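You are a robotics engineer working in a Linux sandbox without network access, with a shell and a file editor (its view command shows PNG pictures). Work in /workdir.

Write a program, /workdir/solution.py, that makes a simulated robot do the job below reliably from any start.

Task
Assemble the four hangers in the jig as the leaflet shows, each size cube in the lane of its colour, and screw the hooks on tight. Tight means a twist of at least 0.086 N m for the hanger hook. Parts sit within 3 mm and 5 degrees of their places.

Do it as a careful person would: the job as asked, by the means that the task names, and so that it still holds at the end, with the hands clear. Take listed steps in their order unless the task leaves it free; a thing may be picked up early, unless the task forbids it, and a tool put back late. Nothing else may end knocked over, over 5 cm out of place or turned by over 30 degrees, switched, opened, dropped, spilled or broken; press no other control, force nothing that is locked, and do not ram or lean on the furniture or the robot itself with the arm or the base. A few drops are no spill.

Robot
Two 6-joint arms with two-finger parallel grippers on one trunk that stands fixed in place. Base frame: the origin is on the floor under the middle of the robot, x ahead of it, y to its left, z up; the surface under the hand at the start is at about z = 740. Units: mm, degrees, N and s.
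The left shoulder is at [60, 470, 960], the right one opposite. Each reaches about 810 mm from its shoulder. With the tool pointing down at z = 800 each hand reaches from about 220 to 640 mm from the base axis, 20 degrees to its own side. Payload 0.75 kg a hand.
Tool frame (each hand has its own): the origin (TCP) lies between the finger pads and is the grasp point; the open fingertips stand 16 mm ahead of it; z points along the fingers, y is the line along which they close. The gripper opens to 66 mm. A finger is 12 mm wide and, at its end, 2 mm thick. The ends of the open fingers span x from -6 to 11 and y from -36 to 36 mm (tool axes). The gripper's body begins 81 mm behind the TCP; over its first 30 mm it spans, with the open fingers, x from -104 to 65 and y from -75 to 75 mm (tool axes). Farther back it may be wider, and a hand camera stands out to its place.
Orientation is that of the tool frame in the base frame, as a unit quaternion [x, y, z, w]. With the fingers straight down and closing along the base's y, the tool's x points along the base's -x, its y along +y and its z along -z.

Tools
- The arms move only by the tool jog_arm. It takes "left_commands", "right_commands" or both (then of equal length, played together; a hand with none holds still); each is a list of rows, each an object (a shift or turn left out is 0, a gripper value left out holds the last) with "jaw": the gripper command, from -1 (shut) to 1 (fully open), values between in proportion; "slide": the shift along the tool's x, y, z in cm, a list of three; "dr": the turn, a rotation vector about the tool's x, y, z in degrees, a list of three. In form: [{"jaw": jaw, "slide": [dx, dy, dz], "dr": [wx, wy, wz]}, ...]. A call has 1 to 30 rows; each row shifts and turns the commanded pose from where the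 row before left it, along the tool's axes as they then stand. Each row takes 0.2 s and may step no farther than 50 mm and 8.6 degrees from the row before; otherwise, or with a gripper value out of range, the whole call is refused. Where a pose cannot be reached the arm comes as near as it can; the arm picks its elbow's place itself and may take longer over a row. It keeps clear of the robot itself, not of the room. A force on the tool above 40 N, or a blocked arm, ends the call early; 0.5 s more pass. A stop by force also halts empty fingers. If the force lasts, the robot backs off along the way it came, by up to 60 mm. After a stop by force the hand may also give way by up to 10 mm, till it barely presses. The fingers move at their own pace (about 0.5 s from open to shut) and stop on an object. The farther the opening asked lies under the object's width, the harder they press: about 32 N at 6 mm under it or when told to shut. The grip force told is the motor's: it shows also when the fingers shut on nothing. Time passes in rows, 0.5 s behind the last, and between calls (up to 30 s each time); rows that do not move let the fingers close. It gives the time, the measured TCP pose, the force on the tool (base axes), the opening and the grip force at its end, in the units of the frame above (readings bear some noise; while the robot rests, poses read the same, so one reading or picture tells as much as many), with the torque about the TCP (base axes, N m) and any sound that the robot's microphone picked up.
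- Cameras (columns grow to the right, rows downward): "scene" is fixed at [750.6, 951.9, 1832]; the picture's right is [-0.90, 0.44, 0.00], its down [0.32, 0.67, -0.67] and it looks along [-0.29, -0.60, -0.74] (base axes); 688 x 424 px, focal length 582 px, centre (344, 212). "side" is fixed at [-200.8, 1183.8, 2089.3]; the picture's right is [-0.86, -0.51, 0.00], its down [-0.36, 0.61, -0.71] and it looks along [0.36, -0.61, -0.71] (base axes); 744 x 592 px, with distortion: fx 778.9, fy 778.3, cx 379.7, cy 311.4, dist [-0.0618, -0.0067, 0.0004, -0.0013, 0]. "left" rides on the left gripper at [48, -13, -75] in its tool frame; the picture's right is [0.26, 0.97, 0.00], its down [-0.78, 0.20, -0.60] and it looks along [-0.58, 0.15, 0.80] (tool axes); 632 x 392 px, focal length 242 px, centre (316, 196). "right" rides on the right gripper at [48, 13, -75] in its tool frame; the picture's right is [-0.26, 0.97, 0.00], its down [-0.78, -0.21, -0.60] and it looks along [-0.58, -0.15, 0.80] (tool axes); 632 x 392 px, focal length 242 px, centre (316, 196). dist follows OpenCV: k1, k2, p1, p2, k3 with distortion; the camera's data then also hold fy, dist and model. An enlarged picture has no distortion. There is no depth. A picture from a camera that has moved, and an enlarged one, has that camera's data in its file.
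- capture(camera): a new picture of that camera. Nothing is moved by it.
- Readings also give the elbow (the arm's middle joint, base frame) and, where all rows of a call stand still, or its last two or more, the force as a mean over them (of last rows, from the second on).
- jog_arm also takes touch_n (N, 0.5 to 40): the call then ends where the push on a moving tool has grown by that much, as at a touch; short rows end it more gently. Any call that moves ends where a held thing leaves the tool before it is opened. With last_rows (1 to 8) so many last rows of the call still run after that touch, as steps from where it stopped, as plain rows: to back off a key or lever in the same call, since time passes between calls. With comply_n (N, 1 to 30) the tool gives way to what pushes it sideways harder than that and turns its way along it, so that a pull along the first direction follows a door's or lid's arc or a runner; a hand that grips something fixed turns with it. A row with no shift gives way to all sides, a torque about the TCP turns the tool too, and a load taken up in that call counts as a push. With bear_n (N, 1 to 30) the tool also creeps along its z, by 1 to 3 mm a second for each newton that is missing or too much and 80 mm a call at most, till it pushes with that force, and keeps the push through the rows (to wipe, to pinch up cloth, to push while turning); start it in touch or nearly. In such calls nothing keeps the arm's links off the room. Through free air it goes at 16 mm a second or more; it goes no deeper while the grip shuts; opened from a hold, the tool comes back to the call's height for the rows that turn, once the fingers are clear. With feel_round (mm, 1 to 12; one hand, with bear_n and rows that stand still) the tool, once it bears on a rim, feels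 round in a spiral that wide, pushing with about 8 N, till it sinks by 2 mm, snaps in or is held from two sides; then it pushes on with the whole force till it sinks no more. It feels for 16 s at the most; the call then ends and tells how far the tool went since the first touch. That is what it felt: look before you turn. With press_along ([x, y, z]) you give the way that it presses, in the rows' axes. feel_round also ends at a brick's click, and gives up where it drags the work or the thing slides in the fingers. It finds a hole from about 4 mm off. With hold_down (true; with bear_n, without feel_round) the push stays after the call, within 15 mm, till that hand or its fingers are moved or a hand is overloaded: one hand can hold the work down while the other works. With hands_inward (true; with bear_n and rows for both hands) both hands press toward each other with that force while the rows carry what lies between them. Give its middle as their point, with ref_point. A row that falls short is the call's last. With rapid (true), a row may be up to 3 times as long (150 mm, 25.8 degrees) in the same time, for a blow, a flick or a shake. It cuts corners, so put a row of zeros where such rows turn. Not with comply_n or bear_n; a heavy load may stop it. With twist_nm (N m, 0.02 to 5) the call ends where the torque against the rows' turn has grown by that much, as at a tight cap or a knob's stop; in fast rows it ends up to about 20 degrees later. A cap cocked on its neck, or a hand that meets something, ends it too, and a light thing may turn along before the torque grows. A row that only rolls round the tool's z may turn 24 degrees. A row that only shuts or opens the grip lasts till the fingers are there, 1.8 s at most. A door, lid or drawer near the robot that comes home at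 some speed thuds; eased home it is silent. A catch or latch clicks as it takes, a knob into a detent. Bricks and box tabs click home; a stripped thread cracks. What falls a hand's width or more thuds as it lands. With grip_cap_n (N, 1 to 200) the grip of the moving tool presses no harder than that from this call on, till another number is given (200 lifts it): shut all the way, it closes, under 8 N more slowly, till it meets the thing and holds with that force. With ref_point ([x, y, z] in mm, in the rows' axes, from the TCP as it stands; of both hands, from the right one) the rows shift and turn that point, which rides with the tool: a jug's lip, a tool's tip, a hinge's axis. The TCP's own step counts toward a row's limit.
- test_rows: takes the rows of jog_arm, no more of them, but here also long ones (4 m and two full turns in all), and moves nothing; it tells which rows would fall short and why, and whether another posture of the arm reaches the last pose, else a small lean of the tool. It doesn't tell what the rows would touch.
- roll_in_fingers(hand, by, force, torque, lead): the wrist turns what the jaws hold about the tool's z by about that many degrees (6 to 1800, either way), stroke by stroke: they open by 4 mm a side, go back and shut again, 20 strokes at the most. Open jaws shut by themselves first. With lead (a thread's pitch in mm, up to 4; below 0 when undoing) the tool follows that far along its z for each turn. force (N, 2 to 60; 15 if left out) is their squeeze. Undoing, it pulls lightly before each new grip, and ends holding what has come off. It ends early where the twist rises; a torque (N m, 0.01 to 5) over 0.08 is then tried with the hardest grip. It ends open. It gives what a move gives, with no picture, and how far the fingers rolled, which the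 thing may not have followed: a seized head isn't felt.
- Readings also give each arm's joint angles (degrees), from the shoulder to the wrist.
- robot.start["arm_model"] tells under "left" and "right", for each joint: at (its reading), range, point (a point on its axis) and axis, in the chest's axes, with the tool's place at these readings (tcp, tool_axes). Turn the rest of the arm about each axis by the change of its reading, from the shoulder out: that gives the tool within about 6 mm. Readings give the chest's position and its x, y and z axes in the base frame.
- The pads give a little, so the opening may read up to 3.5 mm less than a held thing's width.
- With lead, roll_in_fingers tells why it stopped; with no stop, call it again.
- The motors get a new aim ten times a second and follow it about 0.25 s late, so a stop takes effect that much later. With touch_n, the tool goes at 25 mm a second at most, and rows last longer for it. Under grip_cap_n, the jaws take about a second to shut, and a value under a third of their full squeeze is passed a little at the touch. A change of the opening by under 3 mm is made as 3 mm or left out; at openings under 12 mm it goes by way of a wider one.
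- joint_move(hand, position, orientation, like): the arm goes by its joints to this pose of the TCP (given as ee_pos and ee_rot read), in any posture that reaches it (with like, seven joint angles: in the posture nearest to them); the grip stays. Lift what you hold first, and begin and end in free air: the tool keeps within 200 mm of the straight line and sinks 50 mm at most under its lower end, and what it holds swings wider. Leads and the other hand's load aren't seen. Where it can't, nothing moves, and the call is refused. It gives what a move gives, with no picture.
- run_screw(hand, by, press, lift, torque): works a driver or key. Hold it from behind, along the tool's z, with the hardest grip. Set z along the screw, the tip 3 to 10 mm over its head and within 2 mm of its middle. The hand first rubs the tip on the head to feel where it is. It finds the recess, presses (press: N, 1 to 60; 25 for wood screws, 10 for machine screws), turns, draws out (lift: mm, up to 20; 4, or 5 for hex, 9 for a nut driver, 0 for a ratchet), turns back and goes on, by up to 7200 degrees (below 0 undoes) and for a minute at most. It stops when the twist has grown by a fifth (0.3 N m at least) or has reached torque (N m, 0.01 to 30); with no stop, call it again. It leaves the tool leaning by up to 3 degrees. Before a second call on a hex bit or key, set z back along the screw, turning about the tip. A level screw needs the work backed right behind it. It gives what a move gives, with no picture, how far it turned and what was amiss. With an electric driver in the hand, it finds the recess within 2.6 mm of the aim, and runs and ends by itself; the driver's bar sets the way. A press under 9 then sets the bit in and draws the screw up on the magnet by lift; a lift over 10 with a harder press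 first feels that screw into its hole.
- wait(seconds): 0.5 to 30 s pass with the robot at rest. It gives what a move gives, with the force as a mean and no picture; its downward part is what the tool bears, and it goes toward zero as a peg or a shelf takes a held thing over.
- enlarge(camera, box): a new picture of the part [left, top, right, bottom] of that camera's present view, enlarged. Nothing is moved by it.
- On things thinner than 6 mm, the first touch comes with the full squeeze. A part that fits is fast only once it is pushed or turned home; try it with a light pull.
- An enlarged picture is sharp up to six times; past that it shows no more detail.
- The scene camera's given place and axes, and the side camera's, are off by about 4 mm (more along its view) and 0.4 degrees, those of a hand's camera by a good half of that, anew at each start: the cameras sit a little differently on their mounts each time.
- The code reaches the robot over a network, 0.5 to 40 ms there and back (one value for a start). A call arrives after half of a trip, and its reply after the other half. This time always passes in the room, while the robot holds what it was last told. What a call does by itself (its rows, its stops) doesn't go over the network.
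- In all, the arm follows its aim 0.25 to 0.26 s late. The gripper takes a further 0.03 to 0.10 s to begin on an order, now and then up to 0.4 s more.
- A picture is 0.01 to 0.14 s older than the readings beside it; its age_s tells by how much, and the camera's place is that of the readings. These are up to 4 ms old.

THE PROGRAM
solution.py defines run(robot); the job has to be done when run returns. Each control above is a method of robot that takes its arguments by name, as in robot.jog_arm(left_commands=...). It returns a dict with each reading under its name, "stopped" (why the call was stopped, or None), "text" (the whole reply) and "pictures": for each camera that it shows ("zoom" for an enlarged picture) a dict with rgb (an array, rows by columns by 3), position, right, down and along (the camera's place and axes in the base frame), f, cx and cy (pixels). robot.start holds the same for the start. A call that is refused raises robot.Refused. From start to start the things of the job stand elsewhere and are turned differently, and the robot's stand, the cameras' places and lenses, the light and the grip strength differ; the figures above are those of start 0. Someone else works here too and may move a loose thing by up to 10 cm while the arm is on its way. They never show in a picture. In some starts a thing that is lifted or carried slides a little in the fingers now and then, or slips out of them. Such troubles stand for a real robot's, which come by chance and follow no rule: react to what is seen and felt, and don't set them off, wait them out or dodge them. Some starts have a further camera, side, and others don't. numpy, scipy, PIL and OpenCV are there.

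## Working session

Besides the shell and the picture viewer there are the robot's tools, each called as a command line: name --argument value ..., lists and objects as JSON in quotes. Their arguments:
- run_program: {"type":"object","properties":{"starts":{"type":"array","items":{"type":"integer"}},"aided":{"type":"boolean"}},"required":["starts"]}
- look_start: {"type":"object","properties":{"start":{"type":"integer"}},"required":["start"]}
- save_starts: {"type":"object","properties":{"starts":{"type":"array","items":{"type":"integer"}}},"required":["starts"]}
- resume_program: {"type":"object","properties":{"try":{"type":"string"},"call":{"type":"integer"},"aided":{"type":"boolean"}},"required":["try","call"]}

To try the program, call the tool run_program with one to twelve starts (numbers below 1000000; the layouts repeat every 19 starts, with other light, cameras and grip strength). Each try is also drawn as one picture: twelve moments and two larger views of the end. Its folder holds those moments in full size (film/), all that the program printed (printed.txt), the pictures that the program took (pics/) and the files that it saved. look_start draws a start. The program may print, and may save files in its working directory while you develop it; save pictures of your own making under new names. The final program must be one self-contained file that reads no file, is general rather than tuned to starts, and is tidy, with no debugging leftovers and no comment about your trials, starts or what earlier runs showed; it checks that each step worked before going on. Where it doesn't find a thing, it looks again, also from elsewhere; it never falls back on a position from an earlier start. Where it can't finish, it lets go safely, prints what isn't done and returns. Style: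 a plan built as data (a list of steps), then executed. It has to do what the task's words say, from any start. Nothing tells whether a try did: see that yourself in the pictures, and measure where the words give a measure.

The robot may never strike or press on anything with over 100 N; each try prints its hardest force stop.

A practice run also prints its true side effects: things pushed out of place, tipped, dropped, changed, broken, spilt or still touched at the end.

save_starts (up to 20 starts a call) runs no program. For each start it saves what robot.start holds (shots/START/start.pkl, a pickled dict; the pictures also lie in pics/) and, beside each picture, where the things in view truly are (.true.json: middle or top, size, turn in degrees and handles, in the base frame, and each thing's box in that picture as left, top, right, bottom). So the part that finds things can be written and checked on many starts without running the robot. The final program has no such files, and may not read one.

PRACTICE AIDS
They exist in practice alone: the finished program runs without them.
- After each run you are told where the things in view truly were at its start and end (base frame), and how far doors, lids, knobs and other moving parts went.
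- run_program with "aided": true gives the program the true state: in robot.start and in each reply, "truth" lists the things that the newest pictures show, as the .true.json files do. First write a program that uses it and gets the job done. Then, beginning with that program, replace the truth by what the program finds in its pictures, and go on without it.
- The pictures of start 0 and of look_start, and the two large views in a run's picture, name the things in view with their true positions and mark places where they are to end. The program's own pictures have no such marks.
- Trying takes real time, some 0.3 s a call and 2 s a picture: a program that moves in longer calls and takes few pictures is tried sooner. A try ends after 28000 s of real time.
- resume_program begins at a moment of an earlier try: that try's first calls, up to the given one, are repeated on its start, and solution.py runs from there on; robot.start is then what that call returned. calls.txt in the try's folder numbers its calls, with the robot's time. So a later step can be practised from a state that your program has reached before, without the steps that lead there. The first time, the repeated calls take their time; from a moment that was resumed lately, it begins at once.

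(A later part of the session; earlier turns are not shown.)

```bash
cd /workdir; cat src/00* src/10* src/15* src/20*
```

```text
import math
from dataclasses import dataclass
from functools import lru_cache
from itertools import islice, product

import cv2
import numpy as np
from scipy.optimize import least_squares
from scipy.spatial.transform import Rotation

RAD = math.pi / 180
UP = np.array([0.0, 0.0, 1.0])


class Trouble(Exception):
    """A step did not work out; it may be tried again."""


# ---------------------------------------------------------------- geometry

def rot_x(a):
    c, s = math.cos(a), math.sin(a)
    return np.array([[1, 0, 0], [0, c, -s], [0, s, c]])


def rot_y(a):
    c, s = math.cos(a), math.sin(a)
    return np.array([[c, 0, s], [0, 1, 0], [-s, 0, c]])


def rot_z(a):
    c, s = math.cos(a), math.sin(a)
    return np.array([[c, -s, 0], [s, c, 0], [0, 0, 1]])


def rot_of(vector):
    return cv2.Rodrigues(np.asarray(vector, float))[0]


def rotvec(R):
    return Rotation.from_matrix(R).as_rotvec()


def pose(R=None, p=(0, 0, 0)):
    T = np.eye(4)
    if R is not None:
        T[:3, :3] = R
    T[:3, 3] = p
    return T


def flat_pose(p, yaw):
    return pose(rot_z(yaw), p)


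def inv(T):
    return pose(T[:3, :3].T, -T[:3, :3].T @ T[:3, 3])


def apply(T, points):
    return np.asarray(points, float) @ T[:3, :3].T + T[:3, 3]


def shifted(T, d):
    """T moved by d, in the axes of the frame that T is given in."""
    return pose(T[:3, :3], T[:3, 3] + d)


def raised(T, dz):
    return shifted(T, dz * UP)


def nudged(T, x):
    """T moved by x[:3] and turned by x[3:] about its own origin, in its own axes."""
    return T @ pose(rot_of(x[3:6]), x[:3])


def turned_about(T, point, angle):
    """T turned about the vertical through the point."""
    R = rot_z(angle)
    return pose(R, point - R @ point) @ T


def between(A, B, s):
    turn = rotvec(A[:3, :3].T @ B[:3, :3])
    return pose(A[:3, :3] @ rot_of(s * turn), (1 - s) * A[:3, 3] + s * B[:3, 3])


def gap(A, B):
    """Distance and angle between two poses."""
    return np.linalg.norm(A[:3, 3] - B[:3, 3]), np.linalg.norm(rotvec(A[:3, :3].T @ B[:3, :3]))


def yaw_of(T):
    return math.atan2(T[1, 0], T[0, 0])


def wrap(a, period=2 * math.pi):
    return (a + period / 2) % period - period / 2


def unit(v):
    return v / (np.linalg.norm(v, axis=-1, keepdims=True) + 1e-12)


def swing(a, b):
    """The least rotation that takes direction a to direction b."""
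    return rot_of(unit(np.cross(a, b)) * math.acos(np.clip(unit(a) @ unit(b), -1, 1)))


def ramp(value, low, high):
    return np.clip((value - low) / (high - low), 0, 1)


def spins(count):
    return [pose(rot_z(2 * math.pi * k / count)) for k in range(count)]


def degrees(first, last, step):
    return np.arange(first, last + 0.1, step) * RAD


def hand_axes(heading, tilt, roll=0.0):
    """Fingers down, then tilted to point towards the heading. The camera is on the low side."""
    return rot_z(heading) @ rot_y(math.pi - tilt) @ rot_z(roll)


def slopes(function, x):
    here = function(x)
    return np.array([function(x + d) - here for d in np.eye(len(x)) * 1e-6]).T / 1e-6


def camera_pose(picture):
    axes = np.array([picture['right'], picture['down'], picture['along']]).T
    return pose(Rotation.from_matrix(axes).as_matrix(), picture['position'])


def eased(steps):
    """Shares of a way, for a move of about that many full steps that starts and ends gently."""
    count = 1 + int(1.5 * steps)
    return (1 - np.cos(np.arange(1, count + 1) * math.pi / count)) / 2


# ---------------------------------------------------------------- shapes

COLOURS = ('red', 'yellow', 'green', 'blue')
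LANES = dict(zip(COLOURS, (-105.0, -35.0, 35.0, 105.0)))    # across the jig; its y runs along the lanes
LABELS = np.array([[-119.8, -59.25, 0], [-49.75, -59.6, 0], [20.35, -58.85, 0], [90.4, -58.75, 0]])
TABLE_Z, TRAY_Z, FLOOR_Z = 740.0, 752.0, 766.2
BLOCK_TOP = 24.0        # this and the next heights are above the jig's floor
BAR_TOP, YOKE_TOP, CUBE_TOP, STUD_TOP = 12.0, 70.0, 86.0, 94.0
LOOP_TOP, THREAD, PITCH = 73.0, 4.5, 0.8        # of a hook: the middle of its topmost wire, how far it screws down


@dataclass
class Piece:
    """A convex piece of a thing: the hull of its corners, padded by a radius."""
    corners: np.ndarray
    radius: float = 0.0
    paint: str = ''

    def moved(self, T):
        return Piece(apply(T, self.corners), self.radius, self.paint)


def box(x, y, z, radius=0.0, paint=''):
    corners = np.array([[a, b, c] for a in x for b in y for c in z], float)
    return Piece(corners - radius * np.sign(corners - corners.mean(0)), radius, paint)


def rod(a, b, radius, paint='chrome'):
    return Piece(np.array([a, b], float), radius, paint)


def ring(radius, z, sides=24):
    a = np.arange(sides) * 2 * math.pi / sides
    return np.c_[radius * np.cos(a), radius * np.sin(a), np.full(sides, z)]


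def yoke_pieces():
    stations = np.array([[0, 34, 58], [13, 32.3, 58], [30, 30, 54], [52, 20.2, 44.2], [75, 10, 34], [97.5, 0, 24],
                         [121, 0, 13.5], [125, 0, 9]])      # along it, underside, top
    return [Piece(np.array([[x, side * s[0], z] for x in (-7, 7) for s in pair for z in s[1:]]), 0, 'wood')
            for side in (-1, 1) for pair in zip(stations, stations[1:])] + [Piece(ring(3.2, 58), 0, 'hole')]


def cube_pieces(colour=''):
    return [box((-8, 8), (-8, 8), (-8, 8), 1.45, colour), Piece(ring(3.2, 8), 0, 'hole'), Piece(ring(3.2, -8)[::-1], 0, 'hole')]


def hook_pieces():
    loop = [(20.4 * math.cos(a), 0, 52.3 + 20.4 * math.sin(a)) for a in (35.3 * np.arange(8) - 56) * RAD]
    wire = [(0, 0, 18), (0, 0, 27.4)] + loop
    return ([Piece(np.r_[ring(6.5, 0), ring(6.5, 14.8)], 0, 'chrome'), Piece(np.r_[ring(6.5, 14.8), ring(3, 18)], 0, 'cone')]
            + [rod(a, b, 1.83) for a, b in zip(wire, wire[1:])])


def bench_pieces():
    """The table, the tray with its racks, the leaflet and the bin, from the middle of the bars' rack."""
    racks = [box((-102, 102), (y + 103 * side, y + 135 * side), (TRAY_Z, TRAY_Z + 14))
             for y in (0, -606) for side in (-1, 1)]
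    leaflet = [box((x, 330), (-590, -125), (TABLE_Z, z)) for x, z in ((104, 754), (120, 790), (140, 850), (180, 920), (230, 1010))]
    return [box((-212, 103), (-744, 138), (TABLE_Z - 20, TRAY_Z)), box((-258, 700), (-950, 600), (0, TABLE_Z)),
            box((-10, 400), (-950, -768), (TABLE_Z, 812)), box((-258, 700), (-1000, -945), (0, 1500))] + racks + leaflet


def jig_pieces():
    gaps = [-124.5] + [x + d for x in LANES.values() for d in (-7.5, 7.5)] + [124.5]
    ends = [box(x, y, (0, BLOCK_TOP)) for side in (-1, 1)
            for x, y in [((-124.5, 124.5), (127 * side, 134 * side))]
            + [(pair, (104 * side, 126 * side)) for pair in zip(gaps[::2], gaps[1::2])]]
    return [box((-128, 128), (-135, 135), (TRAY_Z - FLOOR_Z, 0))] + ends


# A part's origin is on its axis, at its foot; a cube's is in its middle.
SHAPES = {
    'bar': [box((-7, 7), (y - 29, y + 29), (0, BAR_TOP), 2.2, 'wood') for y in np.linspace(-96, 96, 5)]
           + [rod((0, 0, BAR_TOP), (0, 0, STUD_TOP - 10), 2.5),
              Piece(np.r_[ring(2.5, STUD_TOP - 10), ring(2.5, STUD_TOP)], 0, 'thread')],
    'yoke': yoke_pieces(),
    'cube': cube_pieces(),
    'hook': hook_pieces(),
    'jig': jig_pieces(),
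    'bench': bench_pieces(),
}
PATCHES = [box((x - 21, x + 21), (30, 90), (0,), 0, colour) for colour, x in LANES.items()]


def grid(x, y, z, spacing):
    axes = [np.linspace(*span, 2 + int((span[1] - span[0]) / spacing)) for span in (x, y, z)]
    points = np.stack(np.meshgrid(*axes), -1).reshape(-1, 3)
    return points[((points == points.min(0)) | (points == points.max(0))).any(1)]


def finger_section(back):
    """A finger's extent along the tool's x, and outward from the pad's tip, that far behind its end."""
    return (max(-3 - 0.35 * back, -28), min(7.5 + 0.28 * back, 28)), (0.1 * back, min(2 + 0.42 * back, 27))


def finger_pieces(opening):
    backs = (0, 2, 4, 7, 10, 14, 19, 25, 32, 40, 50, 62, 75)
    slices = [(finger_section(b)[0], (0.1 * a, finger_section(b)[1][1]), (16 - b, 16 - a)) for a, b in zip(backs, backs[1:])]
    return [box(x, side * (opening / 2 + np.array(y)), z) for side in (-1, 1)
            for x, y, z in slices + [((-28, 24), (7, 48), (-80, -50))]]


@lru_cache(None)
def hand_points(opening):
    """Points on the fingers and on the body of a hand, in the tool frame."""
    fingers = [(x, side * (opening / 2 + y), 16 - back) for side in (-1, 1)
               for back in (0, 4, 9, 15, 22, 30, 40, 52, 64, 76, 88)
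               for x in np.linspace(*finger_section(back)[0], 3 + back // 12) for y in finger_section(back)[1]]
    return np.r_[fingers, HAND_BODY]


HAND_BODY = np.r_[grid((-24, 26), (-78, 78), (-114, -79), 17), grid((28, 67), (-25, 25), (-96, -72), 14),
                  grid((-106, -40), (-24, 24), (-135, -79), 24), grid((-38, 38), (-34, 34), (-235, -130), 26)]


@lru_cache(None)
def part_points(kind):
    """Points on a part, in its own frame."""
    points = []
    for piece in SHAPES[kind]:
        low, high = piece.corners.min(0) - piece.radius, piece.corners.max(0) + piece.radius
        points.append(piece.corners if kind in ('yoke', 'hook') else grid(*zip(low, high), 16))
    return np.unique(np.concatenate(points), axis=0)


@dataclass(eq=False)
class Thing:
    kind: str
    pose: np.ndarray
    colour: str = ''
    pieces: list = None

    def __post_init__(self):
        self.pieces = self.pieces or (cube_pieces(self.colour) if self.colour else SHAPES[self.kind])

    @property
    def place(self):
        return self.pose[:3, 3]


class Obstacles:
    """The boxes round the pieces of some things."""

    def __init__(self, things):
        found = [(thing.pose, piece.corners.min(0) - piece.radius, piece.corners.max(0) + piece.radius)
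                 for thing in things for piece in thing.pieces]
        self.axes = np.array([T[:3, :3] for T, _, _ in found])
        self.middles = np.array([apply(T, (low + high) / 2) for T, low, high in found])
        self.halves = np.array([(high - low) / 2 for _, low, high in found])

    def local(self, points, chosen=slice(None)):
        return (points[None] - self.middles[chosen, None]) @ self.axes[chosen]

    def distances(self, points, enough=40.0):
        """How far each point is from the nearest box; below zero if it is inside."""
        low, high = points.min(0) - enough, points.max(0) + enough
        spans = np.einsum('bij,bj->bi', abs(self.axes), self.halves)
        near = ((self.middles + spans > low) & (self.middles - spans < high)).all(1)
        beyond = abs(self.local(points, near)) - self.halves[near, None]
        return (np.linalg.norm(np.maximum(beyond, 0), axis=2) + np.minimum(beyond.max(2), 0)).min(0, initial=enough)

    def clearance(self, points, enough=40.0):
        return self.distances(points, enough).min()

    def hide(self, eye, points):
        """Which of the points cannot be seen from the eye."""
        start = self.local(eye[None])
        way = self.local(points) - start + 1e-9
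        a, b = (-self.halves[:, None] - start) / way, (self.halves[:, None] - start) / way
        enter, leave = np.minimum(a, b).max(2), np.maximum(a, b).min(2)
        return ((enter < leave) & (leave > 0) & (enter < 1 - 2 / np.linalg.norm(way, axis=2))).any(0)


# ---------------------------------------------------------------- the arms

class Arm:
    """One arm. Joint vectors are readings; poses are true ones, as far as the arm is calibrated."""

    JOINTS = [0, 1, 3, 4, 5, 6]
    LEAST_KNEE = 24 * RAD
    LEAST_WRIST = 12 * RAD

    def __init__(self, robot, side):
        self.robot, self.side = robot, side
        model = robot.start['arm_model'][side]
        points = np.array(model['point'])[self.JOINTS]
        upper = points[2] - points[1]
        self.sense = model['axis'][0][2]
        self.shoulder = points[1] + np.round(robot.start['chest position'])
        self.upper = np.linalg.norm(upper)
        self.bend = math.atan2((rot_z(self.sense * model['at'][0] * RAD).T @ upper)[0], upper[2]) - model['at'][1] * RAD
        self.fore = np.linalg.norm(points[4] - points[2])
        self.hand = np.linalg.norm(model['tcp'] - points[4])
        self.limits = np.array(model['range'])[self.JOINTS] * RAD + np.array([5, -5]) * RAD
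        self.limits[1, 1] += 3.5 * RAD
        self.limits[2, 0], self.limits[4, 0] = self.LEAST_KNEE, self.LEAST_WRIST
        self.errors = np.zeros(15)      # of the joints' zeros (6), the shoulder's place (3), the camera's mount (6)
        self.note(robot.start)
        self.whole_view = robot.start['pictures'][side]
        self.mount = inv(self.links(self.q)[2]) @ camera_pose(self.whole_view)
        self.aim = self.q - self.slack(self.q)[0]       # what the motors were last told
        self.wish = self.q.copy()                       # where that was meant to bring the joints
        self.drift = np.zeros(6)
        self.load, self.hold = None, np.eye(4)          # the part in the fingers, and its pose in the tool frame

    def links(self, q):
        """Elbow, wrist and tool pose of the ideal arm."""
        base = rot_z(self.sense * q[0])
        elbow = self.shoulder + base @ rot_y(q[1] + self.bend)[:, 2] * self.upper
        fore = base @ rot_y(q[1] + q[2])
        wrist = elbow + fore[:, 2] * self.fore
        R = fore @ rot_z(self.sense * q[3]) @ rot_y(q[4]) @ rot_z(self.sense * q[5])
        return elbow, wrist, pose(R, wrist + R[:, 2] * self.hand)

    def tool(self, q, errors=None):
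        errors = self.errors if errors is None else errors
        return shifted(self.links(q + errors[:6])[2], errors[6:9])

    @property
    def tcp(self):
        return self.tool(self.q)

    @property
    def lens(self):
        """The hand camera's pose in the tool frame."""
        return nudged(self.mount, self.errors[9:])

    def joints(self, T):
        """The readings at which the tool truly has this pose, or None if it is out of range."""
        w = T[:3, 3] - T[:3, 2] * self.hand - self.shoulder - self.errors[6:9]
        c = (w @ w - self.upper ** 2 - self.fore ** 2) / (2 * self.upper * self.fore)
        if abs(c) > 1:
            return None
        knee, heading = math.acos(c), math.atan2(w[1], w[0])
        lift = (math.atan2(math.hypot(w[0], w[1]), w[2])
                - math.atan2(self.fore * math.sin(knee), self.upper + self.fore * c))
        M = (rot_z(heading) @ rot_y(lift + knee)).T @ T[:3, :3]
        q = np.array([self.sense * heading, lift - self.bend, knee + self.bend,
                      self.sense * math.atan2(M[1, 2], M[0, 2]), math.acos(min(1.0, M[2, 2])),
                      self.sense * math.atan2(M[2, 1], -M[2, 0])]) - self.errors[:6]
        return q if np.all((q > self.limits[:, 0]) & (q < self.limits[:, 1])) else None

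    def posture(self, T):
        q = self.joints(T)
        if q is None:
            raise Trouble(f'the {self.side} arm does not reach')
        return q

    def bearing(self, point):
        return math.atan2(point[1] - self.shoulder[1], point[0] - self.shoulder[0])

    def slack(self, q):
        """How far the joints sag from their aim, and how far friction makes them trail it."""
        lever = math.sin(q[1] + self.bend) + 0.6 * math.sin(q[1] + q[2])
        return (np.array([0, lever, 0.35, 0, 0.1, 0]) * RAD,
                np.array([0.17, 0.25 + 0.52 * lever, 0.38, 0.05, 0.08, 0]) * RAD)

    def note(self, reply):
        """Takes in a reply. The rounded joint angles are sharpened with the tool's and the elbow's readings."""
        read = {key[len(self.side) + 1:]: value for key, value in reply.items() if key.startswith(self.side)}
        rough = np.array(read['joint angles'])[self.JOINTS] * RAD
        axes = Rotation.from_quat(read['ee_rot']).as_matrix()

        def misfit(q):
            elbow, _, T = self.links(q)
            return np.r_[(q - rough) / (0.04 * RAD), (T[:3, 3] - read['ee_pos']) / 0.06,
                         (elbow - read['elbow']) / 0.15, rotvec(axes.T @ T[:3, :3]) / (0.05 * RAD)]

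        self.q = rough - np.linalg.lstsq(slopes(misfit, rough), misfit(rough), rcond=None)[0]
        self.opening = read['finger_gap']
        self.force, self.moment = np.array(read['ft_force']), np.array(read['moment'])

    def rows(self, path):
        """Rows that take the joints along the path, with sag and friction allowed for."""
        rows = []
        for q in path:
            sag, friction = self.slack(q)
            aim = q - sag + friction * np.clip((q - self.wish) / (0.04 * RAD), -1, 1) - self.drift
            length, angle = gap(self.links(self.aim)[2], self.links(aim)[2])
            for step in np.linspace(self.aim, aim, 2 + int(max(length / 45, angle / (8 * RAD))))[1:]:
                move = inv(self.links(self.aim)[2]) @ self.links(step)[2]
                rows.append({'slide': (move[:3, 3] / 10).tolist(), 'dr': (rotvec(move[:3, :3]) / RAD).tolist()})
                self.aim = step
            self.wish = np.array(q)
        return rows

    def play(self, rows, **options):
        for first in range(0, len(rows), 30):
            reply = self.robot.jog_arm(**{self.side + '_commands': rows[first:first + 30]}, **options)
            self.note(reply)
            if reply['stopped']:
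                self.aim, self.wish = self.q - self.slack(self.q)[0], self.q.copy()
                raise Trouble(f"the {self.side} arm was stopped: {reply['stopped']}")

    def follow(self, path, learn=0.0, rest=0):
        """Moves along the path. In free air, a share of the miss is learnt for the next move."""
        self.wish = self.q.copy()
        self.play(self.rows(path) + [{}] * rest)
        self.drift += learn * (self.q - self.wish)

    def straight(self, start, goal, step=10.0):
        length, angle = gap(start, goal)
        return [self.posture(between(start, goal, share)) for share in eased(max(length / step, angle / (5 * RAD)))]

    def glide(self, goal, step=10.0, learn=0.0, rest=0):
        self.follow(self.straight(self.tcp, goal, step), learn, rest)

    def settle(self, goal, within=0.6, point=(0, 0, 0)):
        """Homes in on the goal, in free air, till a point of the tool frame is that near its place sideways."""
        for _ in range(4):
            self.glide(goal, learn=0.3)
            miss = apply(self.tcp, point) - apply(goal, point)
            if np.linalg.norm(miss[:2]) < within and abs(miss[2]) < 2 * within:
                break

    def spin(self, angles, **options):
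        """Rolls the last joint alone, by one angle a row. Tells whether it got there without a stop."""
        reply = self.robot.jog_arm(**{self.side + '_commands': [{'dr': [0, 0, a / RAD]} for a in angles]}, **options)
        self.note(reply)
        self.aim[5] += self.sense * sum(angles)
        if reply['stopped']:
            self.aim = self.q - self.slack(self.q)[0]
        return not reply['stopped']

    @property
    def twist(self):
        """The torque against a roll that does up a screw."""
        return -self.moment @ self.tcp[:3, 2]

    def jaws(self, opening, **options):
        self.play([{'jaw': float(np.clip(opening / 33 - 1, -1, 1))}], **options)

    def lifted(self, q, rise):
        """The joints for a hand that much higher, drawn in as far as the reach demands."""
        T = raised(self.tool(q), rise)
        inward = -rot_z(self.bearing(T[:3, 3] - T[:3, 2] * self.hand))[:, 0]
        options = (self.joints(shifted(T, back * inward)) for back in range(0, 200, 10))
        return next((option for option in options if option is not None), None)

    def strain(self, q):
        """How awkward a posture is: zero in mid range, growing towards the limits and the stretched arm."""
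        room = np.minimum(q - self.limits[:, 0], self.limits[:, 1] - q) / RAD
        return float((np.maximum(1 - room / [10, 12, 24, 50, 20, 25], 0) ** 2).sum())

    def points(self, T, opening=None, hold=None, kind=None):
        """Points on the hand at pose T, and on what it holds."""
        if hold is None and opening is None and self.load:
            hold, kind = self.hold, self.load.kind
        points = hand_points(round(self.opening if opening is None else opening))
        return apply(T, points if hold is None else np.r_[points, apply(hold, part_points(kind))])

    def reset_aim(self):
        """Tells the motors their aim outright, which rows alone cannot. Only in free air."""
        self.aim, self.drift = self.q - self.slack(self.q)[0], np.zeros(6)
        T = self.links(self.aim)[2]
        self.note(self.robot.joint_move(hand=self.side, position=T[:3, 3].tolist(),
                                        orientation=Rotation.from_matrix(T[:3, :3]).as_quat().tolist()))cat: 'src/00*': No such file or directory
```

```bash
cd /workdir; cat src/30* src/35* src/40*
```

```text
# ---------------------------------------------------------------- pictures

class View:
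    """A picture with the true pose of its camera, and the fingers that stand in it."""

    def __init__(self, picture, T, fingers=None):
        self.rgb = np.asarray(picture['rgb'], np.float32)
        self.f, self.centre = picture['f'], np.array([picture['cx'], picture['cy']]) - 0.5
        self.size = np.array(self.rgb.shape[1::-1])
        self.pose, self.fingers = T, fingers
        self.layers = {}

    @property
    def eye(self):
        return self.pose[:3, 3]

    def depth(self, points):
        return (points - self.eye) @ self.pose[:3, 2]

    def project(self, points):
        seen = (points - self.eye) @ self.pose[:3, :3]
        return seen[..., :2] / np.maximum(seen[..., 2:], 1) * self.f + self.centre

    def rays(self, pixels):
        flat = (np.asarray(pixels, float) - self.centre) / self.f
        return np.concatenate([flat, np.ones_like(flat[..., :1])], -1) @ self.pose[:3, :3].T

    def shows(self, pixels, border=0):
        return ((pixels > border) & (pixels < self.size - 1 - border)).all(-1)

    def hit(self, pixels, z):
        """Where the pixels' rays meet the level plane at height z."""
        rays = self.rays(pixels)
        return self.eye + rays * ((z - self.eye[2]) / np.minimum(rays[..., 2:], -1e-3))

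    def layer(self, name, make):
        if name not in self.layers:
            self.layers[name] = make()
        return self.layers[name]

    def blurred(self, sigma):
        return self.layer(sigma, lambda: cv2.GaussianBlur(self.rgb, (0, 0), sigma))

    def tint(self, paint):
        return self.layer(paint, lambda: tint(self.blurred(0.7), paint))


def look(arm, target=None, span=None):
    """A picture by the arm's camera; with a target, enlarged to show span (mm) round it."""
    picture, whole = None, arm.whole_view
    if target is not None:
        seen = apply(inv(arm.tcp @ arm.lens), target)
        size = np.array(whole['rgb'].shape[1::-1])
        half = size / 2 * np.clip(span * whole['f'] / max(seen[2], 1) / size[1], 1 / 6, 1)
        middle = np.clip(seen[:2] / max(seen[2], 1) * whole['f'] + [whole['cx'], whole['cy']], half, size - half)
        if half[0] < 0.45 * size[0]:
            frame = np.r_[middle - half, middle + half].tolist()
            picture = arm.robot.enlarge(camera=arm.side, box=frame)['pictures']['zoom']
    picture = picture or arm.robot.capture(camera=arm.side)['pictures'][arm.side]
    fingers = Thing('fingers', arm.tcp, pieces=finger_pieces(arm.opening + 1.5 * bool(arm.load)))
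    return View(picture, arm.tcp @ arm.lens, fingers)


def tint(rgb, colour):
    """How strongly the pixels lean to a colour: about 0.4 or more for the colour itself, about 0 for all else."""
    r, g, b = np.moveaxis(rgb, -1, 0)
    lean = {'red': lambda: np.minimum(r - g, r - 2.5 * g + 1.5 * b),
            'yellow': lambda: np.minimum(r - b, g - b - 1.3 * (r - g)),
            'green': lambda: g - np.maximum(r, b),
            'blue': lambda: b - np.maximum(r, g)}[colour]()
    return np.maximum(lean, 0) / (rgb.max(-1) + 30)


def likeness(rgb, paint):
    """From 0 to 1: how much the pixels look like pale wood, or like one of the colours."""
    if paint in COLOURS:
        return ramp(tint(rgb, paint), 0.08, 0.28)
    r, g, b = np.moveaxis(rgb, -1, 0)
    hue = ramp((g - b) / (r + 25), 0.05, 0.14) * ramp((g - b) / (np.maximum(r - b, 0) + 6), 0.33, 0.48) * ramp(r - g, -12, -2)
    return np.maximum(hue, 0.7 * ramp(np.minimum(r, g), 235, 250))


def shades(rgb):
    """Brightness and colour, on scales on which a clear edge is a step of about one."""
    r, g, b = np.moveaxis(np.log(rgb + 14), -1, 0)
    return np.stack([(r + g + b) * 0.8, (r - g) * 5, (g - b) * 5], -1)


def sample(image, pixels):
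    flat = pixels.reshape(len(pixels), -1, 2).astype(np.float32)
    return cv2.remap(image, flat[..., 0], flat[..., 1], cv2.INTER_LINEAR).reshape(pixels.shape[:-1] + image.shape[2:])


# ---------------------------------------------------------------- fitting shapes to pictures

STEPS = 6       # kept as candidates for each point of an outline


def outline(view, pieces, T, spacing=4.0):
    """Points on the outline of the pieces (in their frame), its outward normals in the picture, and their paints."""
    eye = apply(inv(T), view.eye)
    rims = []
    for piece in pieces:
        world, first = apply(T, piece.corners), piece.corners[:3]
        if view.depth(world).min() < 15 or (
                piece.paint == 'hole' and unit(np.cross(*np.diff(first, axis=0))) @ unit(eye - first[0]) < 0.2):
            continue
        pixels = view.project(world)
        order = cv2.convexHull(pixels.astype(np.float32), returnPoints=False)[:, 0]
        a, b = piece.corners[order], piece.corners[np.roll(order, -1)]
        along = pixels[np.roll(order, -1)] - pixels[order]
        lengths = np.linalg.norm(along, axis=1)
        ends = np.cumsum(lengths)
        marks = np.arange(spacing / 2, ends[-1], spacing)
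        k = np.searchsorted(ends, marks)
        outward = unit(np.cross(b - eye, a - eye))
        points = b[k] + ((ends[k] - marks) / lengths[k])[:, None] * (a[k] - b[k]) + piece.radius * outward[k]
        shown = view.shows(view.project(apply(T, points)), 4)
        rims.append((piece, outward, points[shown], unit(along[k][shown, ::-1] * (1, -1)), outward[k][shown]))
    found = [(np.zeros((0, 3)), np.zeros((0, 2)), np.zeros(0, str))]
    for piece, _, points, normals, away in rims:
        probes = points - eye + away * np.linalg.norm(points - eye, axis=1, keepdims=True) * 1.5 / view.f
        free = np.ones(len(points), bool)
        for other, outward, *_ in rims:
            if other is not piece and other.paint == piece.paint and len(outward) > 2:
                free &= (probes @ outward.T).max(1, initial=-math.inf) > other.radius
        found.append((points[free], normals[free], np.full(free.sum(), piece.paint)))
    return [np.concatenate(column) for column in zip(*found)]


def steps_across(view, pixels, normals, paints, reach):
    """The best few steps in the picture along each normal, within reach (pixels): their offsets and strengths."""
    stride = float(np.clip(round(np.median(reach) / 25), 1, 3))
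    count = math.ceil(min(reach.max() / stride, 70)) + 8
    offsets = np.arange(-count, count + 1) * stride
    lines = pixels[:, None] + offsets[:, None] * normals[:, None]
    sideways = 1.5 * stride * normals[:, None, ::-1] * (1, -1)
    rgb = sum(sample(view.blurred(0.6 * stride), lines + k * sideways) for k in (-1, 0, 1)) / 3
    shade = shades(rgb)
    jump = np.linalg.norm(np.roll(shade, 1, 1) - np.roll(shade, -1, 1), axis=2)
    strength = jump ** 2 / (jump ** 2 + 0.2 ** 2)
    within, without = np.roll(rgb, 3, 1), np.roll(rgb, -3, 1)
    for paint in set(paints):
        rows = paints == paint
        if paint == 'wood' or paint in COLOURS:
            strength[rows] *= 0.1 + 0.9 * likeness(within[rows], paint) * (1 - 0.7 * likeness(without[rows], paint))
        elif paint == 'hole':
            strength[rows] *= 1.5 * ramp(shades(without[rows])[..., 0] - shades(within[rows])[..., 0], 0, 1)
        elif paint != 'cone':
            beyond = np.max([np.roll(jump[rows], -k, 1) for k in (4, 5, 6, 7)], axis=0)
            strength[rows] *= 1 - 0.75 * ramp(beyond / (jump[rows] + 0.1), 0.3, 1)
    before, after = np.roll(jump, 1, 1), np.roll(jump, -1, 1)
    strength *= (jump > before) & (jump >= after) & (abs(offsets) <= np.minimum(reach, offsets[-9])[:, None]) & view.shows(lines, 3)
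    offsets = offsets + stride * np.clip(0.5 * (after - before) / (2 * jump - before - after + 1e-6), -0.5, 0.5)
    best = np.argsort(-strength, axis=1)[:, :STEPS]
    return np.take_along_axis(offsets, best, 1), np.take_along_axis(strength, best, 1)


@dataclass
class Sight:
    """A view, the pose at which a thing is expected in it, and what may stand in front of the thing."""
    view: View
    pose: np.ndarray
    screens: tuple = ()

    def evidence(self, pieces, x, doubt):
        """For each point of the outline: how it moves with a nudge, where it is found, how surely, and how sharply."""
        view, T = self.view, nudged(self.pose, x)
        points, normals, paints = outline(view, pieces, T)
        shown = ~Obstacles([view.fingers, *self.screens]).hide(view.eye, apply(T, points))
        points, normals, paints = points[shown], normals[shown], paints[shown]
        if not len(points):
            return np.zeros((0, 6)), np.zeros((0, STEPS)), np.zeros((0, STEPS)), np.zeros(0)
        J = slopes(lambda y: (view.project(apply(nudged(self.pose, y), points)) * normals).sum(1), x)
        sharp = np.maximum(0.6, 0.11 * view.f / view.depth(apply(T, points)))
        reach = 2.5 * np.sqrt(((J @ doubt) * J).sum(1)) + 3 * sharp
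        offsets, strengths = steps_across(view, view.project(apply(T, points)), normals, paints, reach)
        return J, offsets + (J @ x)[:, None], strengths, sharp


@dataclass
class Fit:
    nudge: np.ndarray       # of the expected pose
    weight: np.ndarray      # its inverse covariance, from the pictures alone
    agreeing: float         # points of the outline that were found
    sought: int

    @property
    def share(self):
        return self.agreeing / max(self.sought, 1)


def track(sights, pieces, spread, tries=48):
    """Fits the pieces to their outlines in the sights. The spread (mm, degrees; own axes) tells how far off they may be."""
    spread = np.array(spread) * [1, 1, 1, RAD, RAD, RAD]
    prior, doubt, x = np.diag(spread ** -2.0), np.diag(spread ** 2), np.zeros(6)
    draws = np.random.default_rng(0).normal(size=(tries, 6))
    draws[0] = 0
    for shrink, count in ((0.09, tries), (0.1, tries // 3), (1, 1)):
        J, found, strengths, sharp = map(np.concatenate, zip(*[sight.evidence(pieces, x, doubt) for sight in sights]))
        if len(J) < 8:
            return Fit(np.zeros(6), np.zeros((6, 6)), 0, len(J))
        xs = x + draws[:count] @ np.linalg.cholesky(doubt).T
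        wide = np.sqrt(((J @ doubt) * J).sum(1))
        products = (J[:, :, None] * J[:, None]).reshape(-1, 36)
        for share in np.r_[0.4 * 0.75 ** np.arange(9), 0, 0, 0]:
            scale = np.hypot(sharp, share * wide)
            near = strengths * np.exp(-0.5 * ((found - (xs @ J.T)[..., None]) / scale[:, None]) ** 2)
            total = near.sum(2) + 0.12
            trust = near / (total * 4 * scale ** 2)[..., None]
            weights = (trust.sum(2) @ products).reshape(-1, 6, 6)
            xs = np.linalg.solve(weights + prior, ((trust * found).sum(2) @ J)[..., None])[..., 0]
        best = np.argmax(np.log(total).sum(1) / 4 - 0.5 * ((xs @ prior) * xs).sum(1))
        x, doubt = xs[best], doubt * shrink
    return Fit(x, weights[best], float((1 - 0.12 / total[best]).sum()), len(J))


def blobs(view, colour, z):
    """Middle and area, on the level plane at z, of each whole blob of a colour."""
    masks = [(view.tint(colour) > level).astype(np.uint8) for level in (0.18, 0.27, 0.36, 0.45)]
    found = []
    for contour in [c for mask in masks for c in cv2.findContours(mask, cv2.RETR_EXTERNAL, cv2.CHAIN_APPROX_NONE)[0]]:
        if len(contour) >= 8 and view.shows(contour[:, 0], 1).all():
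            moments = cv2.moments(view.hit(cv2.convexHull(contour)[:, 0], z)[:, :2].astype(np.float32))
            if moments['m00'] > 1:
                found.append((np.array([moments['m10'] / moments['m00'], moments['m01'] / moments['m00'], z]),
                              moments['m00']))
    return found


# ---------------------------------------------------------------- finding things in pictures

def spot_jig(view):
    """The jig's rough pose, from its row of colour patches; None if fewer than three show."""
    spots = [(LANES[colour], middle) for colour in COLOURS for middle, area in blobs(view, colour, FLOOR_Z)
             if 1200 < area < 4500]
    best = []
    for (lane_a, a), (lane_b, b) in product(spots, spots):
        if lane_b > lane_a and 0.8 < np.linalg.norm(b - a) / (lane_b - lane_a) < 1.25:
            row = sorted({lane: p for lane, p in spots
                          if np.linalg.norm(a + (b - a) * (lane - lane_a) / (lane_b - lane_a) - p) < 15}.items())
            best = max(best, row, key=len)
    if len(best) < 3:
        return None
    across = best[-1][1] - best[0][1]
    R = rot_z(math.atan2(across[1], across[0]))
    return pose(R, np.mean([p - R @ (lane, 60, 0) for lane, p in best], axis=0))


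class LabelSight(Sight):
    """A sight of the jig in which the middles of its white labels count."""

    def middle(self, T, label):
        for half in ((12, 16), (8.5, 13), (8.5, 13)):
            spots = label + np.stack(np.meshgrid(*[np.arange(-h, h + 0.1, 0.4) for h in half], [0]), -1)[:, :, 0]
            pixels = self.view.project(apply(T, spots))
            rgb = sample(self.view.rgb, pixels)
            white = np.maximum(rgb[..., 2] - 1.15 * np.percentile(rgb[..., 2], 45) - 3, 0) * (spots[..., 0] > -127.5)
            label = (spots * white[..., None]).sum((0, 1)) / white.sum() if white.sum() > 1 else label
        extent = np.sqrt(((spots - label) ** 2 * white[..., None]).sum((0, 1)) / max(white.sum(), 1))
        whole = (self.view.shows(pixels, 1).all() and 2.8 < extent[0] < 4.3 and 4.6 < extent[1] < 6.2
                 and (rgb[..., 0] < 0.55 * np.median(rgb[..., 0])).mean() < 0.003)
        return label if whole else None

    def evidence(self, pieces, x, doubt):
        T = nudged(self.pose, x)
        pairs = [(label, seen) for label in LABELS if (seen := self.middle(T, label)) is not None] * 8
        labels, seen = np.reshape(pairs, (-1, 2, 3)).transpose(1, 0, 2)
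        J = slopes(lambda y: self.view.project(apply(nudged(self.pose, y), labels)).ravel(), x)
        found = (self.view.project(apply(T, seen)) - self.view.project(apply(T, labels))).ravel() + J @ x
        return J, np.outer(found, np.ones(STEPS)), np.full((len(J), STEPS), 1 / STEPS), np.full(len(J), 0.6)


def measure_empty_jig(view):
    """The pose of the empty jig and the fit that gave it, in a view whose own pose may be some degrees off."""
    T = spot_jig(view)
    if T is None:
        return None
    for kinds, spread in (((Sight,), (6, 6, 12, 4, 4, 3)), ((Sight, LabelSight), (3, 3, 4, 2, 2, 1))):
        blocks = [Thing('jig', T, pieces=SHAPES['jig'][1:])]
        fit = track([kind(view, T, blocks) for kind in kinds], PATCHES, spread)
        T = nudged(T, fit.nudge)
    return (T, fit) if fit.agreeing > 50 and fit.share > 0.5 else None


def skeleton(corners, spacing):
    """Points along a line through the corners, and its direction at each."""
    corners = np.array(corners, float)
    found = [(a + share * (b - a), unit(b - a)) for a, b in zip(corners, corners[1:])
             for count in [max(1, round(np.linalg.norm(b - a) / spacing))] for share in (np.arange(count) + 0.5) / count]
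    return np.array(found).transpose(1, 0, 2)


# The middle line of a part, how far beside it the ground shows, points just within and past its ends, and a point on its axis.
ENDS = [(0, y, 10) for y in (-116, 116, -134, 134)]
SKELETONS = {
    'bar': (skeleton([(0, -110, 6), (0, 110, 6)], 20), 15, ENDS, 6),
    'yoke': (skeleton([(0, -110, 12), (0, -30, 43), (0, 30, 43), (0, 110, 12)], 20), 19, ENDS, 43),
    'hook': (skeleton([piece.corners[0] for piece in SHAPES['hook'][2:]] + [SHAPES['hook'][-1].corners[1]], 10), 7, [], 17),
}


def presence(view, kind, points):
    """How much the picture looks like that kind of part at the points; below zero where they are not in sight."""
    def make():
        if kind == 'hook':
            grey = shades(view.blurred(0.6))[..., 0]
            found = ramp(cv2.morphologyEx(grey, cv2.MORPH_GRADIENT, np.ones((3, 3))), 0.1, 0.45)
        else:
            found = likeness(view.blurred(0.8), 'wood')
        found = cv2.GaussianBlur(found, (0, 0), 0.8)
        for piece in view.fingers.pieces:
            cv2.fillConvexPoly(found, cv2.convexHull(view.project(apply(view.fingers.pose, piece.corners)).astype(np.int32)), -1)
        found[[0, -1]] = found[:, [0, -1]] = -1
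        return found

    pixels = np.clip(view.project(points) + 0.5, 0, view.size - 1).astype(int)
    return view.layer((kind == 'hook', 'presence'), make)[pixels[..., 1], pixels[..., 0]]


def scan(views, kind, places):
    """Poses at which the pictures may show a part of that kind standing on one of the places, the likeliest first."""
    (line, directions), beside, ends, height = SKELETONS[kind]
    spots = places[:, None] + np.r_[[height * UP], ring(1.6 * beside, height, 8)]
    places = places[np.any([(found[:, 0] > 0.3) & (found[:, 1:].mean(1) < 0.7)
                            for found in (presence(view, kind, spots) for view in views)], axis=0)]
    yaws, scores = degrees(0, 345, 15) if kind == 'hook' else degrees(-90, 85, 5), []
    for R in map(rot_z, yaws):
        points = places[:, None] + np.r_[line, np.reshape(ends, (-1, 3))] @ R.T
        middles = points[:, :len(line)]
        total, count = np.full(points.shape[:2], 0.06), np.full(points.shape[:2], 0.2)
        for view in views:
            aside = beside * unit(np.cross(directions @ R.T, middles - view.eye))
            value, left, right = (presence(view, kind, where) for where in (points, middles + aside, middles - aside))
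            seen = value >= 0
            seen[:, :len(line)] &= np.minimum(left, right) >= 0
            total += seen * np.c_[value[:, :len(line)] * (1 - np.maximum(left, right)), value[:, len(line):][:, :2],
                                  1 - value[:, len(line) + 2:]]
            count += seen
        along, at_ends = np.split(total / count, [len(line)], axis=1)
        scores.append(along.mean(1) * ramp(at_ends, 0.2, 0.55).prod(1))
    best, turn = np.max(scores, axis=0), np.argmax(scores, axis=0)
    while best.max(initial=0) > (0.36 if kind == 'hook' else 0.5):
        index = best.argmax()
        yield flat_pose(places[index], yaws[turn[index]])
        best[np.linalg.norm(places - places[index], axis=1) < 12] = 0


def face_score(view, T):
    """How well the picture shows the holes of a cube at this pose, and the Y of its labels upright."""
    strokes = [(3.2, -2.8), (3.2, -1.2), (2.3, 1.3), (4.1, 1.3), (1.3, 2.9), (5.1, 2.9)]
    gaps = [(1.2, -2.8), (5.2, -2.8), (1.2, -1.2), (5.2, -1.2), (3.2, 3.0), (3.2, 3.6)]
    faces = ([(A, strokes + gaps, np.min) for A in spins(4)]
             + [(pose(rot_y(side * 90 * RAD)), np.r_[ring(5, 0, 6), ring(1.7, 0, 6)][:, :2], np.max) for side in (-1, 1)])
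    score = 0.0
    for A, marks, channel in faces:
        points = apply(T @ A, np.insert(marks, 0, 8, axis=1))
        facing, pixels = unit(view.eye - points[0]) @ (T @ A)[:3, 0], view.project(points)
        if facing > 0.25 and view.shows(pixels, 1).all() and not Obstacles([view.fingers]).hide(view.eye, points).any():
            light, dark = np.log(channel(sample(view.rgb, pixels), axis=1) + 30).reshape(2, -1)
            score += facing * (light.mean() - dark.mean())
    return score


def measure_cube(view, colour, place, screens):
    """The pose of the cube that stands near the place, with its hole and its labels the way they are; or None."""
    starts = [flat_pose(place, yaw) for yaw in degrees(0, 60, 30)]
    fits = [(T, track([Sight(view, T, screens)], cube_pieces(colour)[:1], (4, 4, 1.5, 0.3, 0.3, 12), 24)) for T in starts]
    T, fit = max(fits, key=lambda pair: pair[1].agreeing)
    if fit.agreeing < 12 or fit.share < 0.55:
        return None
    ways = [np.eye(4), pose(rot_x(math.pi))] + [A @ pose(rot_x(90 * RAD)) for A in spins(4)]
    return max((nudged(T, fit.nudge) @ A for A in ways), key=lambda P: face_score(view, P) + 0.05 * P[2, 2])


# ---------------------------------------------------------------- calibration

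ERROR_SPREAD = np.r_[np.full(6, 3 * RAD), 2, 2, 10, np.full(3, 2.5), np.full(3, 0.25 * RAD)]


@dataclass
class Sighting:
    """Where the jig stood before a hand's camera at some joint readings."""
    arm: Arm
    q: np.ndarray
    jig: np.ndarray
    whitening: np.ndarray

    def misfit(self, errors, jig):
        miss = inv(self.arm.tool(self.q, errors) @ nudged(self.arm.mount, errors[9:]) @ self.jig) @ jig
        return self.whitening @ np.r_[miss[:3, 3], rotvec(miss[:3, :3])]


def sighting(arm, view, jig, fit):
    floor = np.diag(np.r_[np.full(3, 0.3), np.full(3, 0.04 * RAD)] ** 2)
    whitening = np.linalg.cholesky(np.linalg.inv(np.linalg.inv(fit.weight) + floor)).T
    return Sighting(arm, arm.q.copy(), inv(view.pose) @ jig, whitening)


def adjust(sightings, jig):
    """Fits the arms' errors and the jig's place to the sightings. Gives the jig's pose and each sighting's misfit."""
    arms = list(dict.fromkeys(s.arm for s in sightings))

    def unpack(x):
        return dict(zip(arms, x[3:].reshape(-1, 15) * ERROR_SPREAD)), flat_pose((x[0], x[1], FLOOR_Z), x[2] * RAD)

    def misfit(x):
        errors, T = unpack(x)
        return np.concatenate([s.misfit(errors[s.arm], T) for s in sightings] + [x[3:]])

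    start = np.concatenate([jig[:2, 3], [yaw_of(jig) / RAD]] + [arm.errors / ERROR_SPREAD for arm in arms])
    result = least_squares(misfit, start, loss='soft_l1', f_scale=2.5, max_nfev=40)
    errors, jig = unpack(result.x)
    for arm in arms:
        arm.errors = errors[arm]
    return jig, np.linalg.norm(result.fun[:6 * len(sightings)].reshape(-1, 6), axis=1)


def viewpoints(arm, target, headings, slants, rolls, distances):
    """The postures from which the arm's camera sees the target, in the part of its picture that the fingers leave free.

    Angles are in degrees: headings count from the shoulder's bearing, slants from straight down."""
    for heading, slant, roll, distance in product(headings, slants, rolls, distances):
        R = rot_z(arm.bearing(target) + heading * RAD) @ rot_y(math.pi - slant * RAD) @ rot_z((roll + 90) * RAD)
        q = arm.joints(pose(R @ rot_x(-14 * RAD), target - distance * R[:, 2]) @ inv(arm.lens))
        if q is not None:
            yield q
```

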